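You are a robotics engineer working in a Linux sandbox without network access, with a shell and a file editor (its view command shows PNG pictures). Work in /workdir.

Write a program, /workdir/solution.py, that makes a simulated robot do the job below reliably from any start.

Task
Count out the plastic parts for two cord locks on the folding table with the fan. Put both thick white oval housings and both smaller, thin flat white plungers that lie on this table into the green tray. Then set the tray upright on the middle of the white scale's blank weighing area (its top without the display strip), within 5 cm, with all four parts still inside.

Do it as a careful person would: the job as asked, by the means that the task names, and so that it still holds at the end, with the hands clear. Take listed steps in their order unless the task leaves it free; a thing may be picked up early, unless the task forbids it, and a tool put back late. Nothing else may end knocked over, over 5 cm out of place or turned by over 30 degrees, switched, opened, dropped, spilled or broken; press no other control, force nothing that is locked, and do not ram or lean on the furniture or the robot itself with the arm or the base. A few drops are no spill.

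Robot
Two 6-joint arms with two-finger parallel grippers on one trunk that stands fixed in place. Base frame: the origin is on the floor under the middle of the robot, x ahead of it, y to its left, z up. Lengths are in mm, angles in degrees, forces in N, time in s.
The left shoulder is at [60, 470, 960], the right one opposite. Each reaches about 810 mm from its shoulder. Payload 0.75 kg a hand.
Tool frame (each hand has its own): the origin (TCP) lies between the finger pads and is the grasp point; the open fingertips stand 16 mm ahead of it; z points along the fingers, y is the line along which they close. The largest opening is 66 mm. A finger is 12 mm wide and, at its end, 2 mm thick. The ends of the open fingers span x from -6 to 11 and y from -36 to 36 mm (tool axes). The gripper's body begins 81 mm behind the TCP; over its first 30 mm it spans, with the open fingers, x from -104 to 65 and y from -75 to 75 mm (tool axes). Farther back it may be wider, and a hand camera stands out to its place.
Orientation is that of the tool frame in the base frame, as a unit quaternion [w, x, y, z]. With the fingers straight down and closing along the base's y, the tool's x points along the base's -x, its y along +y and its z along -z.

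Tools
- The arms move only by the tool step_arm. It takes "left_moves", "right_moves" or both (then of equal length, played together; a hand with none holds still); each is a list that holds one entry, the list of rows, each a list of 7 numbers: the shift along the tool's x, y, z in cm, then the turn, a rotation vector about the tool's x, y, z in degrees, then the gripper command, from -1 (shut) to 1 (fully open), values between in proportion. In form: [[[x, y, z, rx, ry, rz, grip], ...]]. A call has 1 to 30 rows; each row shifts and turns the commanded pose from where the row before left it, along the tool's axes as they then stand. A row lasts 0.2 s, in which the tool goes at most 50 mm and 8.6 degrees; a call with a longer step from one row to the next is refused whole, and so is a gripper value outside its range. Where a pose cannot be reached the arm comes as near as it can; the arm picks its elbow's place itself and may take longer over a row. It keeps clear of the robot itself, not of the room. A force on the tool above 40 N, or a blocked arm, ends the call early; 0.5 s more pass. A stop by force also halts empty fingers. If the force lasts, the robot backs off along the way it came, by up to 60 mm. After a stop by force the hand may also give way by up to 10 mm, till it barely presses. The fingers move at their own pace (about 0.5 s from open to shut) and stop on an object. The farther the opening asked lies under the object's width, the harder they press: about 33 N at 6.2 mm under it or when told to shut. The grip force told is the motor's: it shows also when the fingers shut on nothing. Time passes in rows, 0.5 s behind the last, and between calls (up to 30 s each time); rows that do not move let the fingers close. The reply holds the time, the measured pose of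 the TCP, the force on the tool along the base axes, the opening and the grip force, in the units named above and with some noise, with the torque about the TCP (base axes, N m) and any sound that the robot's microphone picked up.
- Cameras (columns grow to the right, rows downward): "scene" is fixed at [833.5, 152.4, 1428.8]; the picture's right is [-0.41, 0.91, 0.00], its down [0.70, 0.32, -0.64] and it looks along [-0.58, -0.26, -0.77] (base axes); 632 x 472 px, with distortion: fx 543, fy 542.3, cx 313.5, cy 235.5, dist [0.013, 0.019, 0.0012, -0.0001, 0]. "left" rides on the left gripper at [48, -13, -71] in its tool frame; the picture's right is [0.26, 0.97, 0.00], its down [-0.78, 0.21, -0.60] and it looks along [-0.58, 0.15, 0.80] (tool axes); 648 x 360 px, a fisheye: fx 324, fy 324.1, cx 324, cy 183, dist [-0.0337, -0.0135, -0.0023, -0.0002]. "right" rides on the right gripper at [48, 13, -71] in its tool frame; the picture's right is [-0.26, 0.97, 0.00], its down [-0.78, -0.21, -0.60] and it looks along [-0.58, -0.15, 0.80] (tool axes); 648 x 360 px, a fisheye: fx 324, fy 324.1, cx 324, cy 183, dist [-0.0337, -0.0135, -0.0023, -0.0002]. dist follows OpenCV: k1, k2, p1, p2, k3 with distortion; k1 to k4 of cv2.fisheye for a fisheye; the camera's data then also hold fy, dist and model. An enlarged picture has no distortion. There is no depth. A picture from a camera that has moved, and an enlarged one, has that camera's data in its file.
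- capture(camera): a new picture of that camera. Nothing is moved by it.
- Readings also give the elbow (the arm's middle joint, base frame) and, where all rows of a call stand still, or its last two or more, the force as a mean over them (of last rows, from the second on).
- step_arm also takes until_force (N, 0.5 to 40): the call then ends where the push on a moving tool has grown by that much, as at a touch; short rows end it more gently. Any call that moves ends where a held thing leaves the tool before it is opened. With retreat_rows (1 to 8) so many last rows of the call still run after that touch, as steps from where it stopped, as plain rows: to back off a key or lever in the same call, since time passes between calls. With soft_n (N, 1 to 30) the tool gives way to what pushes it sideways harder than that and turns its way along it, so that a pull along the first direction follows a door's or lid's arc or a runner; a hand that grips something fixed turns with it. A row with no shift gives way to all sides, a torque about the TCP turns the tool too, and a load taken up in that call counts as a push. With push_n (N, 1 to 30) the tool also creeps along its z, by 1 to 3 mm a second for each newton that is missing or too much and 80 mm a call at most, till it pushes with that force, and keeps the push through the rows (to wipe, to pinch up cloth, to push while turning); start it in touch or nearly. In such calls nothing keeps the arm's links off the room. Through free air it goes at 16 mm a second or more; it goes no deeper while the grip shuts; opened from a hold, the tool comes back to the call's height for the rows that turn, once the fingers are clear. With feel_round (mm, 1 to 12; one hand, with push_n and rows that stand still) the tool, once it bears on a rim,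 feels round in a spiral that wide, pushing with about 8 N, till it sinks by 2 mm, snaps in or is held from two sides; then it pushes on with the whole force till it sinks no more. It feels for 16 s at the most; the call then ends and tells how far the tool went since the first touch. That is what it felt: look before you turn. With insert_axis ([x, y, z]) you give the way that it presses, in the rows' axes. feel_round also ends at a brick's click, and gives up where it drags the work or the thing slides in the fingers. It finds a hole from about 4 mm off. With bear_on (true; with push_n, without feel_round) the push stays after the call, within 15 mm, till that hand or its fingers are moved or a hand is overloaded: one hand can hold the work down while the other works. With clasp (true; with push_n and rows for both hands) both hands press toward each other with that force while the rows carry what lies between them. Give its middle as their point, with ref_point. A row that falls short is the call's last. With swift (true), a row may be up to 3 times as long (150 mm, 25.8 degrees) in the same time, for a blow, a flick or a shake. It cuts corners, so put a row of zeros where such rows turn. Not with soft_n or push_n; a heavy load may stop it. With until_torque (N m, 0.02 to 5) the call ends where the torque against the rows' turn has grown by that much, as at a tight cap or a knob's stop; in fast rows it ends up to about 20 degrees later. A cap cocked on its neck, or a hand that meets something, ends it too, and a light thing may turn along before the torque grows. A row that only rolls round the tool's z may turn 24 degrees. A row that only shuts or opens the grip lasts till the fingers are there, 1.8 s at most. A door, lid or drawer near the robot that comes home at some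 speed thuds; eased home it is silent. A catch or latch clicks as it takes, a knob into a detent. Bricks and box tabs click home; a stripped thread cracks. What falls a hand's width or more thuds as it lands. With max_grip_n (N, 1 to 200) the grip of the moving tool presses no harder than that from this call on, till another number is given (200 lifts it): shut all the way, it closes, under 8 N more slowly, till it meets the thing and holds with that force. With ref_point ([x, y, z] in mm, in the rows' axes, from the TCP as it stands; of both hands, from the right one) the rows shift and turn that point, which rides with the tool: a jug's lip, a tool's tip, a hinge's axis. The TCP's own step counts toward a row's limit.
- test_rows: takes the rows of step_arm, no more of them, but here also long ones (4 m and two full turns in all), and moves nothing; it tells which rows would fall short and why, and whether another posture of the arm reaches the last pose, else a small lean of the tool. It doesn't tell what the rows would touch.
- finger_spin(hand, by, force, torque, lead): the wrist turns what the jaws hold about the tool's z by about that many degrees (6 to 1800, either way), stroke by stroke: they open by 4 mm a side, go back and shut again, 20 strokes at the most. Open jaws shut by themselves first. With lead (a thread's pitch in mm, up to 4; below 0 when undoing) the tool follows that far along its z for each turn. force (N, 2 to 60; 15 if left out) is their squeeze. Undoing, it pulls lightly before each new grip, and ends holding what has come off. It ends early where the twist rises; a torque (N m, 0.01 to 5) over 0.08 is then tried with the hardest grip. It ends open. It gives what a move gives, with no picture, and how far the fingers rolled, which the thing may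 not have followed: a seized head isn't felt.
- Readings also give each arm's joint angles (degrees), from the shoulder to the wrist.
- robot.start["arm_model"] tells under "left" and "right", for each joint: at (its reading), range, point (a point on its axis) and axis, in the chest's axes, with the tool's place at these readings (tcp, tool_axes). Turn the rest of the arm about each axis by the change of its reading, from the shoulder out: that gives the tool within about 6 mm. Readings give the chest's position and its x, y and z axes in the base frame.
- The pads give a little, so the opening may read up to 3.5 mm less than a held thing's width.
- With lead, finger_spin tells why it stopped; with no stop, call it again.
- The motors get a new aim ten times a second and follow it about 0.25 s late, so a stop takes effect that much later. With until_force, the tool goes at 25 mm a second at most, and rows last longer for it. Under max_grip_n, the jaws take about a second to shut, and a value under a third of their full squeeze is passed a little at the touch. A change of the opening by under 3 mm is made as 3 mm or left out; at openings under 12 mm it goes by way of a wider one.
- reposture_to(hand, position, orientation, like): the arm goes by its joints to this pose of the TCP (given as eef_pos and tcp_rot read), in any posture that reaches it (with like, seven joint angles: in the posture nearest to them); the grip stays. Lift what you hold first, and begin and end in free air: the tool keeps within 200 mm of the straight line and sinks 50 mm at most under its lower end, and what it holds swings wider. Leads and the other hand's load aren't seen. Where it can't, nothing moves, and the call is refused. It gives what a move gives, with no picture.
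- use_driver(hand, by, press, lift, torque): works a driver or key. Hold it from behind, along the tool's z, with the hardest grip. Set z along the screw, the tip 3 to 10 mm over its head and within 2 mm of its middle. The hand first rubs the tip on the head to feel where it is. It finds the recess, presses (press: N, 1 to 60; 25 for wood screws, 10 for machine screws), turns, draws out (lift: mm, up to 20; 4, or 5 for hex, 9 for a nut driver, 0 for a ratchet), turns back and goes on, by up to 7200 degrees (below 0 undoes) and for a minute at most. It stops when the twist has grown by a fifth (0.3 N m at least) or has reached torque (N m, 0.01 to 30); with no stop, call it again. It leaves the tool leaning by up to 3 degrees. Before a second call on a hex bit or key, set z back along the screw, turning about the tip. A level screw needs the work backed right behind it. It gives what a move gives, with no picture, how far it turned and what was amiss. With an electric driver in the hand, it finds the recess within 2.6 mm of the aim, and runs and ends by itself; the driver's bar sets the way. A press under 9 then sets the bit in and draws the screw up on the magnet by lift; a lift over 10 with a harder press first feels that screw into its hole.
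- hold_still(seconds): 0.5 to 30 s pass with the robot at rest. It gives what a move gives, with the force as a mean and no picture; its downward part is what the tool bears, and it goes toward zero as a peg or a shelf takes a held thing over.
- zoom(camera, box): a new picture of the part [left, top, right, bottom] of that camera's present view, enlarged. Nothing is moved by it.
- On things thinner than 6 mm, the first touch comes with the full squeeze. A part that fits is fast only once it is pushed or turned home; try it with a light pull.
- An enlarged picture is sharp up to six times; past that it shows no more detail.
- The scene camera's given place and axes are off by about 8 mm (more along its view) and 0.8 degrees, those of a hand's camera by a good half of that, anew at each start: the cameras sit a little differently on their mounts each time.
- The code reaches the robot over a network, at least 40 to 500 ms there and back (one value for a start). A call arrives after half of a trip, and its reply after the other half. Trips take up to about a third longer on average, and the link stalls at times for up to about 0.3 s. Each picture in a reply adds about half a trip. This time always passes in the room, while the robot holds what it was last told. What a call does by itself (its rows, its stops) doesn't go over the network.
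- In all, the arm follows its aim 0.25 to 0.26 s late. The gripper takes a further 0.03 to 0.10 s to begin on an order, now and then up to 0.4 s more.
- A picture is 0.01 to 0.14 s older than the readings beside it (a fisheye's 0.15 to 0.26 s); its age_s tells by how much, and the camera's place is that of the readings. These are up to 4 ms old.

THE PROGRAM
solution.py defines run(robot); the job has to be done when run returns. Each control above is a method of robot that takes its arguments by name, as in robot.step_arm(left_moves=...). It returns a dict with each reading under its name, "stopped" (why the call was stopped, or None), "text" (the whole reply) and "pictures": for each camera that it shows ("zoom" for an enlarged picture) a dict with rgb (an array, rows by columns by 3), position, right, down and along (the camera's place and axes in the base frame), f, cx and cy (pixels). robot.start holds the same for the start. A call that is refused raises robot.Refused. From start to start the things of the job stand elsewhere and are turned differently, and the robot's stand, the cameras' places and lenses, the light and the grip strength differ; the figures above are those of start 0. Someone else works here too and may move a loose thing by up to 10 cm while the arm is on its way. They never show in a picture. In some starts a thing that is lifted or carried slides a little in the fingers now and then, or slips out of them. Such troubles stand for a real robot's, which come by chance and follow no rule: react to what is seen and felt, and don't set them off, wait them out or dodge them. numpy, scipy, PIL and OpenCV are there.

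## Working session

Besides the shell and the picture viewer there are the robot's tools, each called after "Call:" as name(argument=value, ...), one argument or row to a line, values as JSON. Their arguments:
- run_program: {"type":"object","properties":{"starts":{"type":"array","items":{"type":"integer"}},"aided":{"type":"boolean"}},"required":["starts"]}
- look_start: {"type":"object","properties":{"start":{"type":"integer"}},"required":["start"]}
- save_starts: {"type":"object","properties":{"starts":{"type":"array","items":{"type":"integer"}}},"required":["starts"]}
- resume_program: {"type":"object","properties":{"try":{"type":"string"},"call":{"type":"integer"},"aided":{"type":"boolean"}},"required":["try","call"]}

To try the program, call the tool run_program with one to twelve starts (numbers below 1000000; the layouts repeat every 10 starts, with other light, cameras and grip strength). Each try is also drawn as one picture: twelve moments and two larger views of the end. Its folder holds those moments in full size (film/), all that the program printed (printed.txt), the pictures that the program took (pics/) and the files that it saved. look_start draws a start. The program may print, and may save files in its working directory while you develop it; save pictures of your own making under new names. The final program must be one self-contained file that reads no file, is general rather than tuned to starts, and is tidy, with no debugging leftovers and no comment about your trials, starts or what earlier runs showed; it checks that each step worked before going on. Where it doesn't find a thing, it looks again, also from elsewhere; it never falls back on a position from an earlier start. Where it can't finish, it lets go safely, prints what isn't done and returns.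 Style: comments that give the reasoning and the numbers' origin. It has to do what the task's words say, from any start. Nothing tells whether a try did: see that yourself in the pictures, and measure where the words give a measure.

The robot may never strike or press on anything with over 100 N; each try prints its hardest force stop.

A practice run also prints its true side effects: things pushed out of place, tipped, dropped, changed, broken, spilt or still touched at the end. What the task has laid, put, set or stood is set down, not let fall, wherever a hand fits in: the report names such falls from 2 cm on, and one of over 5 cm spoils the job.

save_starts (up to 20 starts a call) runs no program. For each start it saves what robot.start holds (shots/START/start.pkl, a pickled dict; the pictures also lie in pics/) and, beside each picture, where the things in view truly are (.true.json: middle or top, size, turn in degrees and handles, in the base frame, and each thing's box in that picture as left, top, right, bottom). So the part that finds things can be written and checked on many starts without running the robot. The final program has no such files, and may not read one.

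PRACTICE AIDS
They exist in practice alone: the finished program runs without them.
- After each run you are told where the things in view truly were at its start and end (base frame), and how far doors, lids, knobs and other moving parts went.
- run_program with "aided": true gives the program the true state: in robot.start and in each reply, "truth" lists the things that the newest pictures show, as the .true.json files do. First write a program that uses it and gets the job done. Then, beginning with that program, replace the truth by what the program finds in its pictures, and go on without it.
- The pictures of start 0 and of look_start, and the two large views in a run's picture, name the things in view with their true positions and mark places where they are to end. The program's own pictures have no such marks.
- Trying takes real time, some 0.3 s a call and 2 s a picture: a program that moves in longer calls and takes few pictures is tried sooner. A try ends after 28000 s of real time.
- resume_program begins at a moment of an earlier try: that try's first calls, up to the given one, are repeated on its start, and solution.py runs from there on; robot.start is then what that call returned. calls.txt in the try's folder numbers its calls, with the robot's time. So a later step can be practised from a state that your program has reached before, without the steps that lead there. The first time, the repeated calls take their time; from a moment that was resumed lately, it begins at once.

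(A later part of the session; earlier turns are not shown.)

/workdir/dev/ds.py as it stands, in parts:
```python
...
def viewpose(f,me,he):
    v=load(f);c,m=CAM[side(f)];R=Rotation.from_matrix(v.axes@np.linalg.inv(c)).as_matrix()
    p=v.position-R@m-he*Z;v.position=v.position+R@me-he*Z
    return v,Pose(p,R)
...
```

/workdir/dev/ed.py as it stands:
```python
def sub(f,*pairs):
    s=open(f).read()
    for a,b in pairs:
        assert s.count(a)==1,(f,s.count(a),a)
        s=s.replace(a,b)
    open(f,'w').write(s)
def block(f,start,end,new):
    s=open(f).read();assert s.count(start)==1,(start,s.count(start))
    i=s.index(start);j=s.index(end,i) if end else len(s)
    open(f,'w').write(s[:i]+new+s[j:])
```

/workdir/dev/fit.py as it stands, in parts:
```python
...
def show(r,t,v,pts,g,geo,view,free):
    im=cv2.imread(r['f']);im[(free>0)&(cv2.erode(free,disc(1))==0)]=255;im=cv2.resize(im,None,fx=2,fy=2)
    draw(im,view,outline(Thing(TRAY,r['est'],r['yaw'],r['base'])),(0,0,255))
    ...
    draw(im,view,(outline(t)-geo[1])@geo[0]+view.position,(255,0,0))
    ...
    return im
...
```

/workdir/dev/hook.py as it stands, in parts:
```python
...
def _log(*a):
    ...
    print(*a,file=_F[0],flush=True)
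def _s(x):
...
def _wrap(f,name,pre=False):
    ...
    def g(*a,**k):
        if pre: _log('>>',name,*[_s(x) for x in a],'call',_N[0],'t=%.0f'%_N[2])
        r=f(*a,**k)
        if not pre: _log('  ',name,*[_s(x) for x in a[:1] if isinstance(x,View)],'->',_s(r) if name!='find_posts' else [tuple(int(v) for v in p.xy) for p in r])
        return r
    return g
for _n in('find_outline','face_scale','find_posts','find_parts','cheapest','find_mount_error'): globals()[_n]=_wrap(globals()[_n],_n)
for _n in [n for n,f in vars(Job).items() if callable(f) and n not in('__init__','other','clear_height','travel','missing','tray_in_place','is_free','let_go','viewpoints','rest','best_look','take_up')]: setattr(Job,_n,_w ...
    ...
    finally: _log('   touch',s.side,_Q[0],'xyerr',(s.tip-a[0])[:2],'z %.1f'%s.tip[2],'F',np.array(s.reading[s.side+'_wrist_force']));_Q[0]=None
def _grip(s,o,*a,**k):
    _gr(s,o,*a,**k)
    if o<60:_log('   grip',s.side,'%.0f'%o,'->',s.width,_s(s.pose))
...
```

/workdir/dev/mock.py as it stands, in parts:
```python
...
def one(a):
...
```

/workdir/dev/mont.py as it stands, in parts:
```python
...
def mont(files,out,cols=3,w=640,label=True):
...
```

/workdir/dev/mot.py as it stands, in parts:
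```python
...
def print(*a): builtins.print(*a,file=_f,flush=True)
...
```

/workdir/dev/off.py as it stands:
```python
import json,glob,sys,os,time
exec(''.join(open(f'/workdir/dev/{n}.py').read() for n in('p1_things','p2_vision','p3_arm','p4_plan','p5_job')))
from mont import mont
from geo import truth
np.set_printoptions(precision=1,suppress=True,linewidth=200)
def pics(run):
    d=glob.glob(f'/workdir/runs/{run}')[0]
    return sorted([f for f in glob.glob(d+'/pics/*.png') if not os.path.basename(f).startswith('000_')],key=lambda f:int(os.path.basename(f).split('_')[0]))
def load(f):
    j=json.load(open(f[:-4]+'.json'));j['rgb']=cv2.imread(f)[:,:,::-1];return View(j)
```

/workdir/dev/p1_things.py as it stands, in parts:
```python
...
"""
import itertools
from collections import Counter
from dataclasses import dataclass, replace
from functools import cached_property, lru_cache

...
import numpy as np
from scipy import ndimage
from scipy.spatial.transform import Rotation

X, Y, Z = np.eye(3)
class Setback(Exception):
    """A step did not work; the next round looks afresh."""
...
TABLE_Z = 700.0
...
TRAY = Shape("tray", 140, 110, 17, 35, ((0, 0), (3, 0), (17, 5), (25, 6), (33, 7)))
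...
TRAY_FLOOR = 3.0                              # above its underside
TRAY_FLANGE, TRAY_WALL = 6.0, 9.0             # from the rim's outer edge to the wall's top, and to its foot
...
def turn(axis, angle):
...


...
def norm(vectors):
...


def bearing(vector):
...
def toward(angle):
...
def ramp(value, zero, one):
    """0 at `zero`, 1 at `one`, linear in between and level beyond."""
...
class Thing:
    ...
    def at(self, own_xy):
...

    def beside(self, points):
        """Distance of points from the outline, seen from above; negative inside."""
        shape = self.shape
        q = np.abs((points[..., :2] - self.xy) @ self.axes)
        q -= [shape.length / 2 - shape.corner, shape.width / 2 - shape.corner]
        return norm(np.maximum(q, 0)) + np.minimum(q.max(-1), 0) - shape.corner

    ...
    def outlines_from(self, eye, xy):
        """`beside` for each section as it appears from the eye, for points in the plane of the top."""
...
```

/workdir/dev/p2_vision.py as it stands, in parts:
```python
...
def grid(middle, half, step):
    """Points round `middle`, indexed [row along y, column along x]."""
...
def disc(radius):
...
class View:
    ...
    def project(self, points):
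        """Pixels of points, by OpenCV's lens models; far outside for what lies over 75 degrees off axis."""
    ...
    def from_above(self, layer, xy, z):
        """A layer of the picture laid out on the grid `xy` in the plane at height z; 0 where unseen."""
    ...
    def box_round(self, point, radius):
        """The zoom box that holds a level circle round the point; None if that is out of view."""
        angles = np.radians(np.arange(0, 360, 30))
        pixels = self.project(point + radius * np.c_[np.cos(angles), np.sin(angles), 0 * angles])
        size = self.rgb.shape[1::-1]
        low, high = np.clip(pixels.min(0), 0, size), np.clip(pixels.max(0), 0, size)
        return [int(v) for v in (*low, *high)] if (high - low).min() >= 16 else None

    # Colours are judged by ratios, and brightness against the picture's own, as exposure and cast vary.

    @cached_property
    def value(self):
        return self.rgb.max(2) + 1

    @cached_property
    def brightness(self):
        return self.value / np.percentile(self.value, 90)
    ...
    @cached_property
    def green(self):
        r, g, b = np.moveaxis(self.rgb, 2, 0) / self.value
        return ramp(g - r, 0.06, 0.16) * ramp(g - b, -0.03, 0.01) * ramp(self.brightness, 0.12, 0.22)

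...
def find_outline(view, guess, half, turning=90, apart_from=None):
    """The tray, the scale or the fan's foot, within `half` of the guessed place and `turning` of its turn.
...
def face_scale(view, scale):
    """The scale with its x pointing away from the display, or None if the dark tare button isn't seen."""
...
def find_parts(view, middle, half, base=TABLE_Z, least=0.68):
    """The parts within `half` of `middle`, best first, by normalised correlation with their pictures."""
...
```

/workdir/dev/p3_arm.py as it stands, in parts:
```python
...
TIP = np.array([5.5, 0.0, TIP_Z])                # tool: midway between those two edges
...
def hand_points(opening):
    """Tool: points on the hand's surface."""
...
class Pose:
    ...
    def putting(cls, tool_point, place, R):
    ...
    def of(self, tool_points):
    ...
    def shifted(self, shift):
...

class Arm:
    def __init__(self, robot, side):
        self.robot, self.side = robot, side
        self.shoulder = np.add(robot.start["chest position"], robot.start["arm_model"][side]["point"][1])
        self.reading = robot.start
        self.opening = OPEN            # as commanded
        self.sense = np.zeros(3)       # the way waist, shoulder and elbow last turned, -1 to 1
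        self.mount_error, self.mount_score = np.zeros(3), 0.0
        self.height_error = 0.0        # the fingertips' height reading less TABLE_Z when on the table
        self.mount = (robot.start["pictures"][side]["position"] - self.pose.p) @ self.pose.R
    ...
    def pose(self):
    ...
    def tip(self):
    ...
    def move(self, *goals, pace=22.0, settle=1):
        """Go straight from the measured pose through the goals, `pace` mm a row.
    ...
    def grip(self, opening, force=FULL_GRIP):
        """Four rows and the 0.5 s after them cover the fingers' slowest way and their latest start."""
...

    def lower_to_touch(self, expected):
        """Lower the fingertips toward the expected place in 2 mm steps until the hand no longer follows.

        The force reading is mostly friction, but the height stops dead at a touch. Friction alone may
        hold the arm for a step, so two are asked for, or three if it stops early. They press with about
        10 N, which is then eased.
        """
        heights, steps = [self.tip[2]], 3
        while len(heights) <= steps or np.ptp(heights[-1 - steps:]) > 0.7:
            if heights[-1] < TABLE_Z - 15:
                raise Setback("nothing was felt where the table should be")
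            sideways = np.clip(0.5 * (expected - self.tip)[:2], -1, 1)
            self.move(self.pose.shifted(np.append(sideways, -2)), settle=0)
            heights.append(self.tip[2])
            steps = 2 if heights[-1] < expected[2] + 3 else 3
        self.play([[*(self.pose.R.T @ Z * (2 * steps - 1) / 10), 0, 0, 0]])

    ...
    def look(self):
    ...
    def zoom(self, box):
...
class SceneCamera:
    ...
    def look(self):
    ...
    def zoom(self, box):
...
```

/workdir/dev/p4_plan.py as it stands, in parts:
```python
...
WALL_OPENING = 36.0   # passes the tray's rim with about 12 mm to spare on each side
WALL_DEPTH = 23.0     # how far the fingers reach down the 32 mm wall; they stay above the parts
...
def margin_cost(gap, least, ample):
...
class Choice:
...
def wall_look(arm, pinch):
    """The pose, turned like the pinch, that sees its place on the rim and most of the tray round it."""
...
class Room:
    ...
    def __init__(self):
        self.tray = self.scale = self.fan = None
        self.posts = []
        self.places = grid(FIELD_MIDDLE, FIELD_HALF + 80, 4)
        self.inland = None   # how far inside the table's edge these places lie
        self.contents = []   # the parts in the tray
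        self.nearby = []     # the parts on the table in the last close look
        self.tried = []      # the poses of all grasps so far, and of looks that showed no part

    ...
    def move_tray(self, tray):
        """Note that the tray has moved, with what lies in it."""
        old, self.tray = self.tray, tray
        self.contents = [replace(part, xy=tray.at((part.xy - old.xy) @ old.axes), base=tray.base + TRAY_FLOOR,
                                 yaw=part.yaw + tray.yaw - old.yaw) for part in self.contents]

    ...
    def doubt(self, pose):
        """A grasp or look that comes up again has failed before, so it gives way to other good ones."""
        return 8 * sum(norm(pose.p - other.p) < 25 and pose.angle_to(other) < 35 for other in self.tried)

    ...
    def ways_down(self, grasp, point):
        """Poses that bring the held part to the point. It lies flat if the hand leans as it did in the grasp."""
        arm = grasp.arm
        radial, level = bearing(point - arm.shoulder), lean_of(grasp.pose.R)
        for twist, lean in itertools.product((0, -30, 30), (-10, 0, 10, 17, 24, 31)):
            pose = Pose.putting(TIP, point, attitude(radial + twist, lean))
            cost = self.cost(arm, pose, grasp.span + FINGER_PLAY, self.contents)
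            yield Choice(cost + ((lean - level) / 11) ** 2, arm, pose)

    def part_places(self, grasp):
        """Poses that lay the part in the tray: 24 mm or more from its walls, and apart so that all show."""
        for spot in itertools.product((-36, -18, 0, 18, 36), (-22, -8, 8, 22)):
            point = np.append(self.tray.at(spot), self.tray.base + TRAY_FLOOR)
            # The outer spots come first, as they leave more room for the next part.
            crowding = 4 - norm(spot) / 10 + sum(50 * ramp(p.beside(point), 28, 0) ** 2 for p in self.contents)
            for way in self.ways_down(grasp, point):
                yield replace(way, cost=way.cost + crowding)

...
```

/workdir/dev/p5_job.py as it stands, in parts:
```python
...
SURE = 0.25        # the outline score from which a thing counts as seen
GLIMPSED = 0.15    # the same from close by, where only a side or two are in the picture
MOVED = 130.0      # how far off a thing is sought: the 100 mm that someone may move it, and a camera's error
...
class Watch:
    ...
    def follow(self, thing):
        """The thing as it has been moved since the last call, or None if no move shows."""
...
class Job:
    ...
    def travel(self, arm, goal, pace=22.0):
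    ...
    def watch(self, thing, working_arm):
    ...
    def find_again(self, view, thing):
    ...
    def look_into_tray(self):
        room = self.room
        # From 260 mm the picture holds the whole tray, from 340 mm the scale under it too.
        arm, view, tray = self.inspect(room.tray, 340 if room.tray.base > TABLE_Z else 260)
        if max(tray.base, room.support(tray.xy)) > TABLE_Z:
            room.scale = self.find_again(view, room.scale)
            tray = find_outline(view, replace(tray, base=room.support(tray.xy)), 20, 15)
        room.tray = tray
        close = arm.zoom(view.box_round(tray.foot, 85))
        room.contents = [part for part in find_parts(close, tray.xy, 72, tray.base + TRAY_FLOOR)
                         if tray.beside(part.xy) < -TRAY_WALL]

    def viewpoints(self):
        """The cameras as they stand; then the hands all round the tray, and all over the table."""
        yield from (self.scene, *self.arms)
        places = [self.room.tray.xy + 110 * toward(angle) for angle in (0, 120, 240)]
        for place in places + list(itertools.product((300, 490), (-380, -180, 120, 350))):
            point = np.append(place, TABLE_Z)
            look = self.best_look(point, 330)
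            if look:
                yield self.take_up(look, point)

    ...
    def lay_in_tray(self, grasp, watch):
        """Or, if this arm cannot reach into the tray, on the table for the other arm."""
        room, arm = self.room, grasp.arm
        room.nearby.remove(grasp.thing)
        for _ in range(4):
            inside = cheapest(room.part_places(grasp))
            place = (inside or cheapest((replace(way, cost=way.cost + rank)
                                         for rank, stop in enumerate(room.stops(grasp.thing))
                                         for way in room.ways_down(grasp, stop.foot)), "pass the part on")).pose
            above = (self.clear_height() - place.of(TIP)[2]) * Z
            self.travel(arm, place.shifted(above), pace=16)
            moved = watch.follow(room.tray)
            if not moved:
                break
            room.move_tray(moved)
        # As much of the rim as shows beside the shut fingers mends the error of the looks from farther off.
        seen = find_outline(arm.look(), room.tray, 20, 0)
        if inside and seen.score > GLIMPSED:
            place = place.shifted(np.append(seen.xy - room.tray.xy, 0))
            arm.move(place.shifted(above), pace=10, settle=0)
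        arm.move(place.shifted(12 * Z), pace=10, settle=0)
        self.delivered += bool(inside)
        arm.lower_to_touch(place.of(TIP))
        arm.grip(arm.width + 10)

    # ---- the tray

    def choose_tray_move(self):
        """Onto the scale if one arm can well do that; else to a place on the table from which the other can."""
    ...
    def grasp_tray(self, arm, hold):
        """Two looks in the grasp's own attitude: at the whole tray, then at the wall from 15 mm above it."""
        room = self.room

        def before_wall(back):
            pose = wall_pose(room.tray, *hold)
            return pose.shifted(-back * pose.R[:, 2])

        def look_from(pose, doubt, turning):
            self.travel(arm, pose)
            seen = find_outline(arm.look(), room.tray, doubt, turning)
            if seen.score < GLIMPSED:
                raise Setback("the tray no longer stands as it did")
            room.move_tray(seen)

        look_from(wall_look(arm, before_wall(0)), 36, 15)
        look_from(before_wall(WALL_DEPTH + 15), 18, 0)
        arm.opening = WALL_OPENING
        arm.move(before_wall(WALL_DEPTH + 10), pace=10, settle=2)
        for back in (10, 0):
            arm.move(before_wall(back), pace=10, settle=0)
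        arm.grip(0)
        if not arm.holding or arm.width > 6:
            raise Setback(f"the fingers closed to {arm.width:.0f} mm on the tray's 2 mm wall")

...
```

View /tmp/m.png

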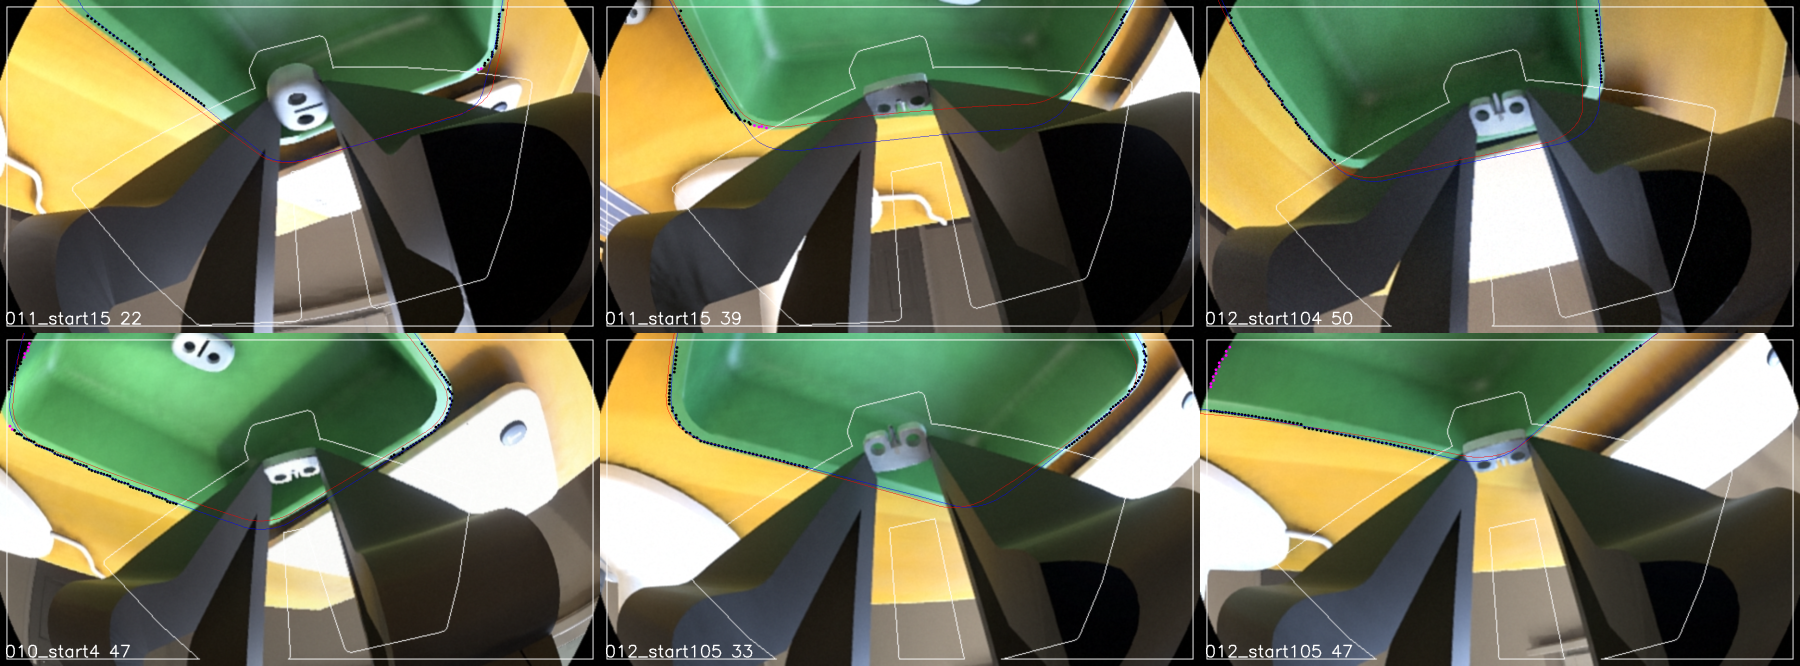

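```bash
cd /workdir/dev; mkdir -p bak12; cp p*.py hook.py bak12/; cat ed.py build.sh; wc -l mock.py; cat mock.py; grep -n -E "find_parts pic.*b3|>> search|SETBACK|>> carry" ../runs/012_start104/log.txt | cut -c1-250
```

```text
def sub(f,*pairs):
    s=open(f).read()
    for a,b in pairs:
        assert s.count(a)==1,(f,s.count(a),a)
        s=s.replace(a,b)
    open(f,'w').write(s)
def block(f,start,end,new):
    s=open(f).read();assert s.count(start)==1,(start,s.count(start))
    i=s.index(start);j=s.index(end,i) if end else len(s)
    open(f,'w').write(s[:i]+new+s[j:])
cd /workdir/dev
cat p1_things.py p2_vision.py p3_arm.py p4_plan.py p5_job.py > clean.py
if [ "$1" = clean ]; then cp clean.py ../solution.py; else cat clean.py hook.py > ../solution.py; fi
python3 -c "import sys;sys.path.insert(0,'/workdir');sys.dont_write_bytecode=True;import solution"
119 mock.py
import sys,io,contextlib,traceback,os,time
os.environ['OMP_NUM_THREADS']='1';os.environ['OPENBLAS_NUM_THREADS']='1'
HOOK='hook' in sys.argv
exec(open('/workdir/dev/clean.py').read())
from geo import truth
SAG=SAG*1e-3;FRICTION=FRICTION*1e-3
W=None
class World:
    class Refused(Exception): pass
    def __init__(s,seed,trouble):
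        g=s.g=np.random.default_rng(seed);s.ev=[];s.trouble=trouble
        if seed<10:
            T=truth(seed);f=lambda n:[t for t in T if t['name']==n and 'centre' in t]
            s.scale=Thing(SCALE,np.array(f('kitchen scale')[0]['centre'][:2]));t=f('green parts tray')[0];s.tray=Thing(TRAY,np.array(t['centre'][:2]),t['yaw'])
            s.parts=[]
            for sh in(HOUSING,PLUNGER):
                for t in f('cord lock '+sh.name):
                    if all(norm(p.xy-t['centre'][:2])>5 for p in s.parts): s.parts.append(Thing(sh,np.array(t['centre'][:2]),t['yaw']))
            s.o=s.scale.xy
        else:
            s.o=np.array([g.choice([420.,470,470,520]),g.choice([140.,140,190,190,240,290])]);s.scale=Thing(SCALE,s.o);s.parts=[];s.tray=None
            while 1:
                t=Thing(TRAY,s.o+[g.uniform(-80,10),g.uniform(-280,-165)],g.choice([0,90])+g.uniform(-25,25))
                if s.free(t) : s.tray=t;break
            for sh in(HOUSING,HOUSING,PLUNGER,PLUNGER):
                while 1:
                    t=Thing(sh,np.array([g.uniform(255,530),g.uniform(-380,200)]),g.uniform(0,360))
                    if s.free(t) and min(norm(t.xy-[60,470]),norm(t.xy-[60,-470]))<565: s.parts.append(t);break
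        s.fan=Thing(FAN,s.o+[219,-355]);s.beaker=s.o+[-70,-640]
        s.cmd={'left':Pose(np.array([399,125,942.]),attitude(0)),'right':Pose(np.array([350,-280,930.]),attitude(0))};s.act=dict(s.cmd)
        s.w={'left':66,'right':66};s.held={};s.calls=0;s.moves=int(trouble);s.slips=int(trouble);s.worst={}
        s.start=s.read(None);s.start.update({'chest position':[0,0,960.],'arm_model':{k:{'point':[0,[60,y,0]]} for k,y in(('left',470),('right',-470))},'pictures':{k:s.pic(k) for k in s.cmd}})
    def free(s,t,me=None):
        pts=t.at(grid(0,np.array([t.shape.length,t.shape.width])/2-3,3).reshape(-1,2))
        if (pts[:,0]<s.o[0]-238+0.105*(s.o[1]-pts[:,1])).any() or (pts[:,1]>s.o[1]+135).any(): return False
        if norm(pts-s.o-[219,-355]).min()<116 or norm(pts-s.o-[-70,-640]).min()<70 or (pts[:,1]<s.o[1]-640).any(): return False
        return all(o is me or o is None or o.beside(pts).min()>(4 if o in s.parts else 14) for o in [s.tray,s.scale,*s.parts] if not(me is s.tray and o in s.parts and me.beside(o.xy)<0))
    def pic(s,k):
        if k=='scene': p,R=np.array([400,0,1500.]),FINGERS_DOWN
        else: a=s.act[k];p,R=a.of(np.array([48,-13 if k=='left' else 13,-71])),a.R@turn(Y,-36)
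        return dict(rgb=np.zeros((40,64,3),np.uint8),position=p,right=R[:,1],down=-R[:,0],along=R[:,2],f=200,cx=32,cy=20)
    def read(s,st):
        r={'stopped':st,'text':''}
        for k,a in s.act.items(): r.update({k+'_eef_pos':list(a.p),k+'_tcp_rot':list(np.roll(Rotation.from_matrix(a.R).as_quat(),1)),k+'_gripper_width':s.w[k],k+'_wrist_force':[0,0,0]})
        return r
    def capture(s,camera): return {'pictures':{camera:s.pic(camera)},'text':''}
    def zoom(s,camera,box): assert box;return {'pictures':{'zoom':s.pic(camera)},'text':''}
    def settray(s,t):
        o=s.tray;s.parts=[replace(p,xy=t.at((p.xy-o.xy)@o.axes),yaw=p.yaw+t.yaw-o.yaw) if o.beside(p.xy)<-6 else p for p in s.parts];s.tray=t
    def hold_still(s,seconds): return s.read(None)
    def step_arm(s,max_grip_n=None,**kw):
        (k,rows),=kw.items();k=k[:-6];rows=np.array(rows[0]);s.calls+=1;g=s.g;st=None
        if norm(rows[:,:3]).max()>5 or norm(rows[:,3:6]).max()>8.6 or len(rows)>30: s.ev.append('REFUSED');raise s.Refused('long')
        for r in rows:
            c=s.cmd[k];c=s.cmd[k]=Pose(c.of(r[:3]*10),c.R@turn(r[3:6],1));tip=c.of(TIP);h=s.held.get(k)
            gr=lambda xy:718 if s.scale.beside(xy)<0 else 700
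            floor=gr(s.tray.xy)+h[2] if h and h[0]=='tray' else s.tray.base+3 if s.tray.beside(tip)<-6 else gr(tip)
            a=s.act[k]=c.shifted(max(0,floor-tip[2])*Z);tip=a.of(TIP);want=(r[6]+1)*33
            pts=a.of(hand_points(round(s.w[k])));ot=s.act['left' if k=='right' else 'right']
            for n,d in(('fan',norm(pts-s.fan.foot-265*Z).min()-142),('beaker',np.maximum(norm(pts[:,:2]-s.beaker)-36,pts[:,2]-805).min()),('bottle',np.maximum(norm(pts[:,:2]-s.beaker-[10,-150])-50,pts[:,2]-970).min()),('bench',np.maximum(pts[:,0]-181,pts[:,2]-833).min()),('hand',norm(pts-ot.of(-80*Z)).min()-125)):
                s.worst[n]=min(s.worst.get(n,999),int(d))
                if HOOK and d<6: _log('!! NEAR',n,int(d),_s(a))
            if h:
                if h[0]=='tray': s.settray(replace(s.tray,xy=tip[:2]+h[1],base=tip[2]-h[2]))
                else: s.parts[h[0]]=replace(s.parts[h[0]],xy=tip[:2])
                slip=s.slips and g.random()<.008
                if want>s.w[k] or slip:
                    del s.held[k];s.w[k]=want
                    if h[0]=='tray': s.tray=replace(s.tray,base=gr(s.tray.xy))
                    if slip and h[0]!='tray' and -20<s.tray.beside(tip)<3:
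                        p=s.parts[h[0]];u=(p.xy-s.tray.xy)/norm(p.xy-s.tray.xy);s.parts[h[0]]=replace(p,xy=p.xy+u*(5-s.tray.beside(tip)))
                    if slip: s.slips-=1;s.ev.append('slip'+str(h[0]));st='slipped';break
            elif want<1 and s.w[k]>1:
                s.w[k]=0
                if abs(s.tray.beside(tip)+8)<12 and tip[2]<s.tray.top-5: s.held[k]=('tray',s.tray.xy-tip[:2],tip[2]-s.tray.base);s.w[k]=2
                else:
                  for i,p in enumerate(s.parts):
                    if norm(p.xy-tip[:2])<7 and tip[2]<703: s.held[k]=(i,);s.w[k]=p.shape.width if abs(wrap(bearing(a.R[:,1])-p.yaw,180))>45 else p.shape.length
            else: s.w[k]=want
            if s.moves and len(rows)>4 and g.random()<.004:
                t=[s.tray,s.scale,s.parts[g.integers(4)]][g.integers(3)]
                if (t is s.scale and s.scale.beside(s.tray.xy)>60) or (t is s.tray and t.base==700 and not(h and h[0]=='tray')) or (t in s.parts and s.tray.beside(t.xy)>0 and not h):
                    for _ in range(20):
                        n=replace(t,xy=t.xy+g.uniform(40,100)*toward(g.uniform(0,360)),yaw=t.yaw+g.uniform(-25,25))
                        if s.free(n,t):
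                            s.moves-=1;s.ev.append('moved %s %s'%(t.shape.name,np.round(n.xy)))
                            if t is s.tray: s.settray(n)
                            elif t is s.scale: s.scale=n
                            else: s.parts[s.parts.index(t)]=n
                            break
        return s.read(st)
def find_outline(view,guess,half,turning=90,apart_from=None):
    t={TRAY:W.tray,SCALE:W.scale,FAN:W.fan}[guess.shape];d=wrap(t.yaw-guess.yaw,180)
    if (abs(t.xy-guess.xy)<=half).all() and abs(d)<=turning+6: return replace(guess,xy=t.xy+W.g.normal(0,1,2),yaw=guess.yaw+d,score=.7)
    return replace(guess,score=0.)
def face_scale(view,s): return replace(s,yaw=W.scale.yaw)
def find_posts(*a): return [Thing(POST,W.beaker+d) for d in([0,0],[10,10],[-10,10])]
def find_table(views,xy): return np.minimum(xy[...,0]-(W.o[0]-248+0.105*(W.o[1]-xy[...,1])),W.o[1]+140-xy[...,1]).clip(0)
def find_specks(view): return [p.xy+W.g.normal(0,4,2) for p in W.parts if W.tray.beside(p.xy)>0 and W.scale.beside(p.xy)>0]
def find_parts(view,middle,half,base=700.,least=0): return [replace(p,base=base,score=.9,xy=p.xy+W.g.normal(0,.5,2)) for p in W.parts if (abs(p.xy-middle)<=half).all()]
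def find_mount_error(*a): return np.zeros(3),1.
View.box_round=lambda *a:[0,0,9,9]
if HOOK: os.chdir('/tmp');exec(open('/workdir/dev/hook.py').read())
def one(a):
    global W
    W=World(*a);o=io.StringIO();t=time.time();s0='scale %s tray %s'%(W.scale.xy,np.round(W.tray.xy))
    try:
        with contextlib.redirect_stdout(o): run(W)
    except Exception: return False,'%s CRASH %s'%(a,traceback.format_exc()[-500:]),W.worst
    ok=norm(W.tray.xy-W.scale.at(BLANK_MIDDLE))<30 and all(W.tray.beside(p.xy)<-9 for p in W.parts) and 'Done' in o.getvalue()
    L=Counter(l[9:] for l in o.getvalue().split('\n') if 'Setback' in l)
    return ok and min(W.worst.values())>5 and sum(L.values())<4,'%s ok=%s %s %s %s out%s %s %.0fs'%(a,ok,s0,W.ev,dict(L),[np.round(p.xy).tolist() for p in W.parts if W.tray.beside(p.xy)>-9],{k:v for k,v in W.worst.items() if v<15},time.time()-t),W.worst
if __name__=='__main__':
    from multiprocessing import Pool
    a,b,tr=map(int,sys.argv[1:4])
    with Pool(2) as P: R=P.map(one,[(i,tr) for i in range(a,b)],1)
    for ok,m,w in R:
        if not ok or 'v' in sys.argv: print(m)
    print(sum(r[0] for r in R),'of',len(R),{k:min(r[2].get(k,999) for r in R) for k in R[0][2]})
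50:>> search  call 17 t=42
98:   find_parts pic24 -> [plunger(400,-36 y294 b3 s0.94 err[-12  12])]
99:>> search  call 62 t=111
146:   find_parts pic38 -> [plunger(396,-34 y294 b3 s0.94 err[-11  12]) housing(377,-74 y81 b3 s0.92 err[-11  12])]
147:>> search  call 109 t=182
198:   find_parts pic52 -> [plunger(390,-38 y296 b3 s0.95 err[-12  12]) housing(371,-77 y81 b3 s0.92 err[-10  11]) plunger(384,18 y176 b3 s0.88 err[-12  14])]
199:>> search  call 158 t=257
251:   find_parts pic66 -> [plunger(384,-34 y296 b3 s0.94 err[-12  12]) housing(368,6 y94 b3 s0.92 err[-12  12]) housing(365,-74 y83 b3 s0.92 err[-10  12])]
252:>> search  call 207 t=340
333:   find_parts pic124 -> [plunger(384,-34 y296 b3 s0.95 err[-12  12]) housing(368,6 y94 b3 s0.92 err[-12  12]) housing(364,-74 y81 b3 s0.91 err[-11  12])]
334:>> carry_tray  call 286 t=464
```

```bash
cd /workdir/dev; sed -n 228,251p ../runs/012_start104/log.txt | cut -c1-220; python3 - <<'E'
from off import *
P=pics('012_start104')
mont([P[51],P[65]],'/tmp/m.png',2,600)
E
```

```text
   move left P([259.3 118.9 748. ] h-24 t10) err [ 1.2  1.7 -4.8] F [  8.2 -13.3  -9.4] 
   move left P([260.4 120.6 748. ] h-24 t10) err [-0.8  0.8  0.8] F [  8.2 -10.6  -8.9] 
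   move left P([375.4  -4.6 748. ] h-86 t10) err [-2.5  3.  -6.9] F [ 14.9 -21.6  -7.8] via P([317.  -20.9 748.2] h-55 t5)
   find_outline pic63 -> tray(398,-60 y84 b0 s0.49 err[  5 -12])
   follow -> None
   HELD tip [372.9  -1.7 741.1] true part [375.0, 0.0, 743.0] tilt 17 foot 736.0 true tray [393.0, -48.0, 717.0] => tray in arm frame [390.9 -49.7] believed [381.5 -41. ]
   find_outline pic64 -> tray(390,-47 y87 b0 s0.24 err[-2  1])
   move left P([384.4 -10.6 748. ] h-86 t10) err [ 1.4 -2.3  6.7] F [-14.4  20.5   2.9] 
   move left P([384.4 -10.6 715. ] h-86 t10) err [0.8 0.3 1.2] F [-15.1  19.5   5.9] 
   touch left [716.2, 713.6, 713.7, 710.1, 708.8, 708.4, 705.8, 705.6, 705.5] xyerr [ 1.5 -2.6] z 705.4 F [ 8.2 -8.3  5.6]
   TRUTH moved green parts tray [394.0, -49.0, 717.0] -> [389.0, -49.0, 717.0] 84.0 tilt 0 foot 700.0
   grip left 25 -> 24.8 P([385.7 -12.9 705.2] h-87 t10)
>> next_step  call 200 t=326
   TRUTH moved green parts tray [389.0, -49.0, 717.0] -> [386.0, -44.0, 717.0] 84.0 tilt 0 foot 700.0
   move left P([385.7 -12.9 758. ] h-87 t10) err [-4.6  4.4 -9.8] F [ 12.6 -17.8  -8.3] 
   move left P([381.1  -8.5 758. ] h-87 t10) err [-1.4  1.5 -2.1] F [ 3.5 -5.5 -8.1] 
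>> look_into_tray  call 203 t=331
>> inspect  tray(382,-41 y87 b0 s0.48 err[-4  3]) 260 call 203 t=331
   cheapest -> C(0.0 right P([330.1 -81.5 859.5] h53 t0)   st492)
   move left P([265.  289.7 933.1] h-85 t20) err [-1.6 -3.1  3.9] F [11.6 -8.6 -0.4] via P([322.8 141.4 846.1] h-86 t15)
   move right P([330.1 -81.5 859.5] h53 t0) err [-2.7 -1.5 -8.1] F [-10.2 -16.   -1.1] via P([ 297.7 -186.3  899.8] h64 t10)
>> find_again  pic65 tray(382,-41 y87 b0 s0.48 err[-4  3]) call 206 t=340
   find_outline pic65 -> tray(372,-40 y87 b0 s0.50 err[-14   4])
   find_parts pic66 -> [plunger(384,-34 y296 b3 s0.94 err[-12  12]) housing(368,6 y94 b3 s0.92 err[-12  12]) housing(365,-74 y83 b3 s0.92 err[-10  12])]
```

View /tmp/m.png

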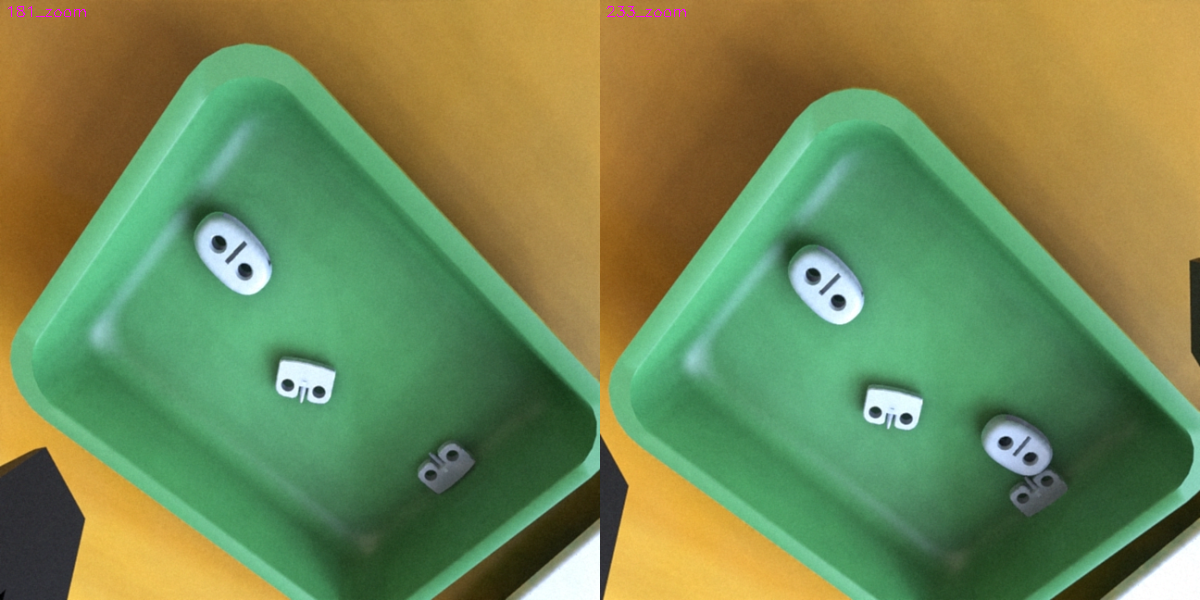

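```bash
cd /workdir/dev; python3 - <<'E'
from ed import *
sub('p1_things.py',("import itertools\nfrom collections import Counter\n","import itertools\nfrom collections import Counter\nfrom copy import copy\n"),
 ("from scipy import ndimage\n","from scipy import ndimage\nfrom scipy.optimize import least_squares\n"))
sub('p2_vision.py',('''    # Colours are judged by ratios''','''    def free_of(self, bodies):
        """The pixels that lie inside the lens's circle and beside the convex bodies."""
        free = cv2.circle(np.zeros(self.value.shape, np.uint8), self.centre.astype(int), int(self.focal[0]), 1, -1)
        for body in bodies:
            cv2.fillConvexPoly(free, cv2.convexHull(self.project(body).astype(np.int32)), 0)
        return cv2.erode(free, disc(4), borderValue=0)

    def moved_by(self, motion):
        view = copy(self)
        view.position, view.axes = motion.of(self.position), motion.R @ self.axes
        return view

    # Colours are judged by ratios'''),
('''    def green(self):
''','''    def green(self):
        """Glare turns the tray's rim cyan, so blue may be as strong as green."""
'''))
sub('p3_arm.py',('''class Arm:
''','''def fit_tray(view, pose, opening, guess):
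    """The tray's place as measured from the fingertips, and the motion that mends a view from that pose.

    A hand is tilted some degrees and raised some millimetres from its reading, which in a slanting view
    stretches the tray by up to 20 mm. The tray's size is known, so these errors are fitted along with its
    place. The score is the share of the outline that shows where it should, less twice what shows elsewhere.
    """
    hand, step = hand_points(round(opening)), 1.5
    covers = [hand[(side * hand[:, 1] > 0) & (hand[:, 2] > -40)] for side in (-1, 1)]
    if opening < 30:   # the part between the fingers
        covers.append(TIP + list(itertools.product((-15, 15), (-12, 12), (-10, 4))))
    xy = grid(guess.xy, 150, step)
    beside = guess.outlines_from(view.position, xy).min(0)
    free = view.from_above(view.free_of(map(pose.of, covers)), xy, guess.top) > 0.5
    green = ndimage.binary_opening(free & (beside < 35) & (view.from_above(view.green, xy, guess.top) > 0.5))
    if green[beside < -20].sum() <= 0.5 * free[beside < -20].sum():
        return replace(guess, score=0.0), None
    # The tray is convex, so an edge of the green that lies inside its hull belongs to a part or a shadow.
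    green = green.astype(np.uint8)
    hull = cv2.fillConvexPoly(0 * green, cv2.convexHull(cv2.findNonZero(green)), 1)
    edge = (green > cv2.erode(hull, disc(2))) & ndimage.binary_dilation(free > green) & ndimage.binary_erosion(free)
    rays = np.insert(xy[edge], 2, guess.top, axis=1) - view.position

    def outcome(errors):
        """Six errors, each in units of its usual size."""
        x, y, yaw, tilt_x, tilt_y, height = errors * [25, 25, 8, 3.5, 3.5, 6]
        tray = replace(guess, xy=guess.xy + [x, y], yaw=guess.yaw + yaw)
        motion = Pose.putting(pose.of(TIP), pose.of(TIP) + height * Z, turn([tilt_x, tilt_y, 0], 1))
        eye, lines = motion.of(view.position), rays @ motion.R.T
        # Blur widens the green by about a step. On the shaded outer wall it may end at any depth.
        gaps = tray.outlines_from(eye, eye[:2] + lines[:, :2] * (tray.top - eye[2]) / lines[:, 2:]) - step
        return tray, motion, np.minimum(gaps[0], 0) + np.maximum(gaps.min(0), 0)

    # A point's pull fades beyond `near` mm. Some ten neighbours err together by 1.5 mm, so each counts as 5.
    errors = np.zeros(6)
    for near in (12, 3):
        errors = least_squares(lambda e: np.r_[near * np.arctan(outcome(e)[2] / near) / 5, e], errors).x
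    tray, motion, gaps = outcome(errors)
    score = np.where(np.abs(gaps) < 3, step, -2 * step).sum() / (2 * (TRAY.length + TRAY.width))
    return replace(tray, score=score), motion


class Arm:
'''),
('''    def lower_to_touch(self, expected):
''','''    def ease_to(self, goal, back):
        """Come to the goal from the direction `back`. False if something is in the way.

        Steps of 8 mm from the measured pose press with only about 6 N, too little to make the tray jump.
        """
        ways = [(self.pose.p - goal.p) @ back]
        while ways[-1] > 3 and (len(ways) < 3 or ways[-3] - ways[-1] > 2.5):
            self.move(goal.shifted(max(ways[-1] - 8, 0) * back), pace=6, settle=0)
            ways.append((self.pose.p - goal.p) @ back)
        return ways[-1] < 7

    def lower_to_touch(self, expected):
'''))
sub('p4_plan.py',('''            yield Choice(cost + ((lean - level) / 11) ** 2, arm, pose)''','''            yield Choice(cost + ((lean - level) / 11) ** 2 + self.doubt(pose), arm, pose)'''),
("# the poses of all grasps so far, and of looks that showed no part","# the poses of all grasps so far, and of looks and ways down that failed"),
('"""A grasp or look that comes up again has failed before, so it gives way to other good ones."""','"""A pose that comes up again has failed before, so it gives way to other good ones."""'))
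block('p4_plan.py','    def part_places(self, grasp):','            for way in self.ways_down(grasp, point):','''    def part_places(self, grasp):
        """Poses that lay the part in the tray: 24 mm or more from its walls, and apart so that all show."""
        for spot in itertools.product((-36, -27, 0, 27, 36), (-22, -14, 0, 14, 22)):
            point = np.append(self.tray.at(spot), self.tray.base + TRAY_FLOOR)
            # The four spots halfway to the corners come first, as they leave most room for the next part.
            crowding = (margin_cost(-self.tray.beside(point) - TRAY_WALL, 22, 32) + 3 * spot.count(0)
                        + sum(50 * ramp(p.beside(point), 26, 0) ** 2 for p in self.contents))
''')
sub('p5_job.py',("GLIMPSED = 0.15    # the same","GLIMPSED = 0.1     # the same"))
block('p5_job.py','        room.tray = tray\n        close = arm.zoom','    def viewpoints','''        close = arm.zoom(view.box_round(tray.foot, 85))
        fitted, motion = fit_tray(view, arm.pose, arm.width, tray)
        if fitted.score > SURE:
            tray, close = fitted, close.moved_by(motion)
        room.tray = tray
        room.contents = [part for part in find_parts(close, tray.xy, 72, tray.base + TRAY_FLOOR)
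                         if tray.beside(part.xy) < -TRAY_WALL]

''')
block('p5_job.py','''            moved = watch.follow(room.tray)
            if not moved:
                break
            room.move_tray(moved)
''','        self.delivered +=','''            moved = watch.follow(room.tray)
            if moved:
                room.move_tray(moved)
                continue
            # As much of the rim as shows beside the shut fingers mends the error of the looks from farther off.
            seen, _ = fit_tray(arm.look(), arm.pose, arm.width, room.tray)
            if inside and seen.score > GLIMPSED:
                place = place.shifted(np.append(seen.xy - room.tray.xy, 0))
                room.move_tray(seen)
                arm.move(place.shifted(above), pace=10, settle=0)
            # A part that hangs askew reaches up to 7 mm below the fingertips.
            if arm.ease_to(place.shifted(12 * Z), Z):
                break
            room.tried.append(place)
        else:
            raise Setback("the way down into the tray is not clear")
''')
sub('p5_job.py',('''        room.nearby.remove(grasp.thing)
        for _ in range(4):''','''        room.nearby.remove(grasp.thing)
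        for _ in range(6):'''))
block('p5_job.py','        def look_from(pose, doubt, turning):','        arm.grip(0)\n','''        def look_from(pose, doubt, turning):
            self.travel(arm, pose)
            view = arm.look()
            seen, _ = fit_tray(view, arm.pose, arm.width, find_outline(view, room.tray, doubt, turning))
            # The hold was chosen for the old place, and its margins don't cover a much different one.
            if seen.score < GLIMPSED or norm(seen.xy - room.tray.xy) > 45:
                raise Setback("the tray no longer stands as it did")
            room.move_tray(seen)

        look_from(wall_look(arm, before_wall(0)), 36, 15)
        look_from(before_wall(WALL_DEPTH + 15), 12, 0)
        arm.opening = WALL_OPENING
        arm.move(before_wall(WALL_DEPTH + 10), pace=10, settle=2)
        if not arm.ease_to(before_wall(0), -arm.pose.R[:, 2]):
            raise Setback("the fingers do not get past the tray's rim")
''')
sub('hook.py',("'cheapest','find_mount_error')","'cheapest','find_mount_error','fit_tray')"),
 ("_s(r) if name!='find_posts' else","(_s(r[0]),r[1] and Rotation.from_matrix(r[1].R).as_rotvec(degrees=True)[:2],r[1] and round((r[1].of(a[1].of(TIP))-a[1].of(TIP))[2].item(),1)) if name=='fit_tray' else _s(r) if name!='find_posts' else"),
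 ("def _grip(s,o","_ea=Arm.ease_to\ndef _ease(s,*a):\n    _Q[0]=[round(float(s.tip[2]),1)];r=None\n    try: r=_ea(s,*a);return r\n    finally: _log('   ease' if r else '!! ease BLOCKED',s.side,_Q[0],'err',s.tip-a[0].of(TIP),'F',np.array(s.reading[s.side+'_wrist_force']));_Q[0]=None\nArm.ease_to=_ease\ndef _grip(s,o"))
sub('mock.py',("def face_scale(view,s)","def fit_tray(view,pose,o,guess): return find_outline(view,guess,30,15),Pose(np.zeros(3),np.eye(3))\ndef face_scale(view,s)"))
E
grep -n -A16 "def look_into_tray" p5_job.py
```

```text
143:    def look_into_tray(self):
144-        room = self.room
145-        # From 260 mm the picture holds the whole tray, from 340 mm the scale under it too.
146-        arm, view, tray = self.inspect(room.tray, 340 if room.tray.base > TABLE_Z else 260)
147-        if max(tray.base, room.support(tray.xy)) > TABLE_Z:
148-            room.scale = self.find_again(view, room.scale)
149-            tray = find_outline(view, replace(tray, base=room.support(tray.xy)), 20, 15)
150-        close = arm.zoom(view.box_round(tray.foot, 85))
151-        fitted, motion = fit_tray(view, arm.pose, arm.width, tray)
152-        if fitted.score > SURE:
153-            tray, close = fitted, close.moved_by(motion)
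154-        room.tray = tray
155-        room.contents = [part for part in find_parts(close, tray.xy, 72, tray.base + TRAY_FLOOR)
156-                         if tray.beside(part.xy) < -TRAY_WALL]
157-
158-    def viewpoints(self):
159-        """The cameras as they stand; then the hands all round the tray, and all over the table."""
```

```bash
cd /workdir/dev; python3 - <<'E'
from ed import *
sub('p1_things.py',('''    def beside(self, points):''','''    def own(self, points):
        return (points[..., :2] - self.xy) @ self.axes

    def beside(self, points):'''),("q = np.abs((points[..., :2] - self.xy) @ self.axes)\n        q -= [","q = np.abs(self.own(points)) - ["))
sub('p4_plan.py',("tray.at((part.xy - old.xy) @ old.axes)","tray.at(old.own(part.xy))"))
sub('p5_job.py',('''            tray, close = fitted, close.moved_by(motion)
''','''            tray, close = fitted, close.moved_by(motion)
            if tray.base > TABLE_Z:
                room.scale = self.find_again(view.moved_by(motion), room.scale)
'''),
('''                place = place.shifted(np.append(seen.xy - room.tray.xy, 0))
''','''                spot = room.tray.own(place.of(TIP))
                place = place.shifted(np.append(seen.at(spot) - room.tray.at(spot), 0))
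'''))
E
cat > t_fit.py <<'E'
from ds import *
from multiprocessing import Pool
D=pickle.load(open('ds.pkl','rb'))
def one(r):
    kind=r['kind'];view,pose=viewpose(r['f'],r['me'],r['he']);t0=time.time()
    t,m=fit_tray(view,pose,17 if kind=='held' else 66,Thing(TRAY,r.get('believed',r['est']),r['yaw'],r['base']));dt=time.time()-t0
    h=bearing(-pose.R[:,0]);ax=np.c_[toward(r['yaw']+r['hold'][0] if 'hold' in r else h+90),toward(h)]
    extra=None
    if kind=='insp' and r['run'].startswith('012'):
        f=pics(r['run'])[r['n']]
        if 'zoom' in f:
            c=load(f);c.position=c.position+pose.R@r['me']-r['he']*Z
            a=find_parts(c,r['est'],72,r['base']+3);b=find_parts(c.moved_by(m),t.xy,72,r['base']+3)
            o=Thing(TRAY,r['est'],r['yaw'])
            extra=(sorted((p.shape.name[0],round(p.score,2),round(float(o.beside(p.xy)))) for p in a),sorted((p.shape.name[0],round(p.score,2),round(float(t.beside(p.xy)))) for p in b))
    return (t.xy-r['rel'])@ax,t.score,dt,extra
with Pool(2) as P: R=P.map(one,D)
for k in('wall1','wall2','held','insp'):
    E=np.array([[*x[0],100*x[1],1000*x[2]] for x,r in zip(R,D) if r['kind']==k]);print(k,'mean',E.mean(0),'sd',E.std(0),'min',E.min(0),'max',E.max(0))
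X_=[(r,x[3]) for x,r in zip(R,D) if x[3]]
for r,(a,b) in X_:
    if [p[0] for p in a]!=[p[0] for p in b] or any(p[2]>-16 for p in a+b): print(r['run'],r['n'],a,'|',b)
print(np.mean([p[1] for _,(a,b) in X_ for p in a]),np.mean([p[1] for _,(a,b) in X_ for p in b]))
E
OMP_NUM_THREADS=1 python3 t_fit.py; sh build.sh; python3 mock.py 0 10 0 hook
```

```text
wall1 mean [-1.1 -1.2 74.2 64.8] sd [ 3.1  8.6 10.9  8.4] min [ -8.3 -22.4  49.8  51.2] max [ 5.2 15.5 87.6 82.5]
wall2 mean [-1.9 -0.5 50.5 61.5] sd [1.4 8.  9.1 8.9] min [ -3.7 -17.7  34.8  45.7] max [ 3.7 16.4 70.2 88.2]
held mean [-1.  -0.8 32.4 61.5] sd [2.7 3.4 6.  7.9] min [-8.8 -6.8 15.6 42.6] max [ 7.2 22.6 52.2 94.8]
insp mean [ 2.1 -2.  81.8 64.8] sd [6.6 3.4 7.4 6.1] min [-13.4 -12.8  52.2  51.3] max [12.6  4.9 99.9 87.8]
012_start102 77 [('h', 0.94, -54), ('h', 0.94, -15), ('p', 0.94, -47), ('p', 0.94, -38)] | [('h', 0.93, -20), ('h', 0.94, -50), ('p', 0.92, -50), ('p', 0.94, -34)]
012_start102 88 [('h', 0.92, -45), ('h', 0.94, -11), ('p', 0.94, -53), ('p', 0.94, -39)] | [('h', 0.94, -51), ('h', 0.95, -19), ('p', 0.91, -51), ('p', 0.94, -35)]
012_start104 51 [('h', 0.92, -33), ('p', 0.88, -11), ('p', 0.95, -48)] | [('h', 0.92, -30), ('p', 0.85, -17), ('p', 0.93, -47)]
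012_start105 64 [('h', 0.92, -30), ('p', 0.71, -20), ('p', 0.92, -30)] | [('h', 0.92, -38), ('p', 0.94, -39)]
0.9190963855421687 0.9179393939393939
10 of 10 {'fan': 33, 'beaker': 36, 'bottle': 99, 'bench': 19, 'hand': 80}
```

```bash
cd /workdir/dev; cat > t_fit2.py <<'E'
from ds import *
from multiprocessing import Pool
D=[r for r in pickle.load(open('ds.pkl','rb')) if r['kind']=='insp']
def one(r):
    view,pose=viewpose(r['f'],r['me'],r['he'])
    P=pics(r['run'])
    if r['n']>=len(P) or 'zoom' not in P[r['n']]: return
    t,m=fit_tray(view,pose,66,Thing(TRAY,r['est'],r['yaw'],r['base']))
    f=P[r['n']];c=load(f);c.position=c.position+pose.R@r['me']-r['he']*Z;c=c.moved_by(m)
    b=[p for p in find_parts(c,t.xy,72,r['base']+3,0.5) if t.beside(p.xy)<-9]
    if any(p.score<0.8 for p in b):
        im=cv2.imread(f)
        for p in b:
            u=c.project(p.foot).astype(int);cv2.putText(im,'%s%.2f'%(p.shape.name[0],p.score),tuple(u),0,1,(0,0,255),2)
        return im
with Pool(2) as P: R=[x for x in P.map(one,D) if x is not None]
print(len(R),len(D));mont(R[:15],'/tmp/m.png',5,340)
E
OMP_NUM_THREADS=1 python3 t_fit2.py
```

```text
57 193
```

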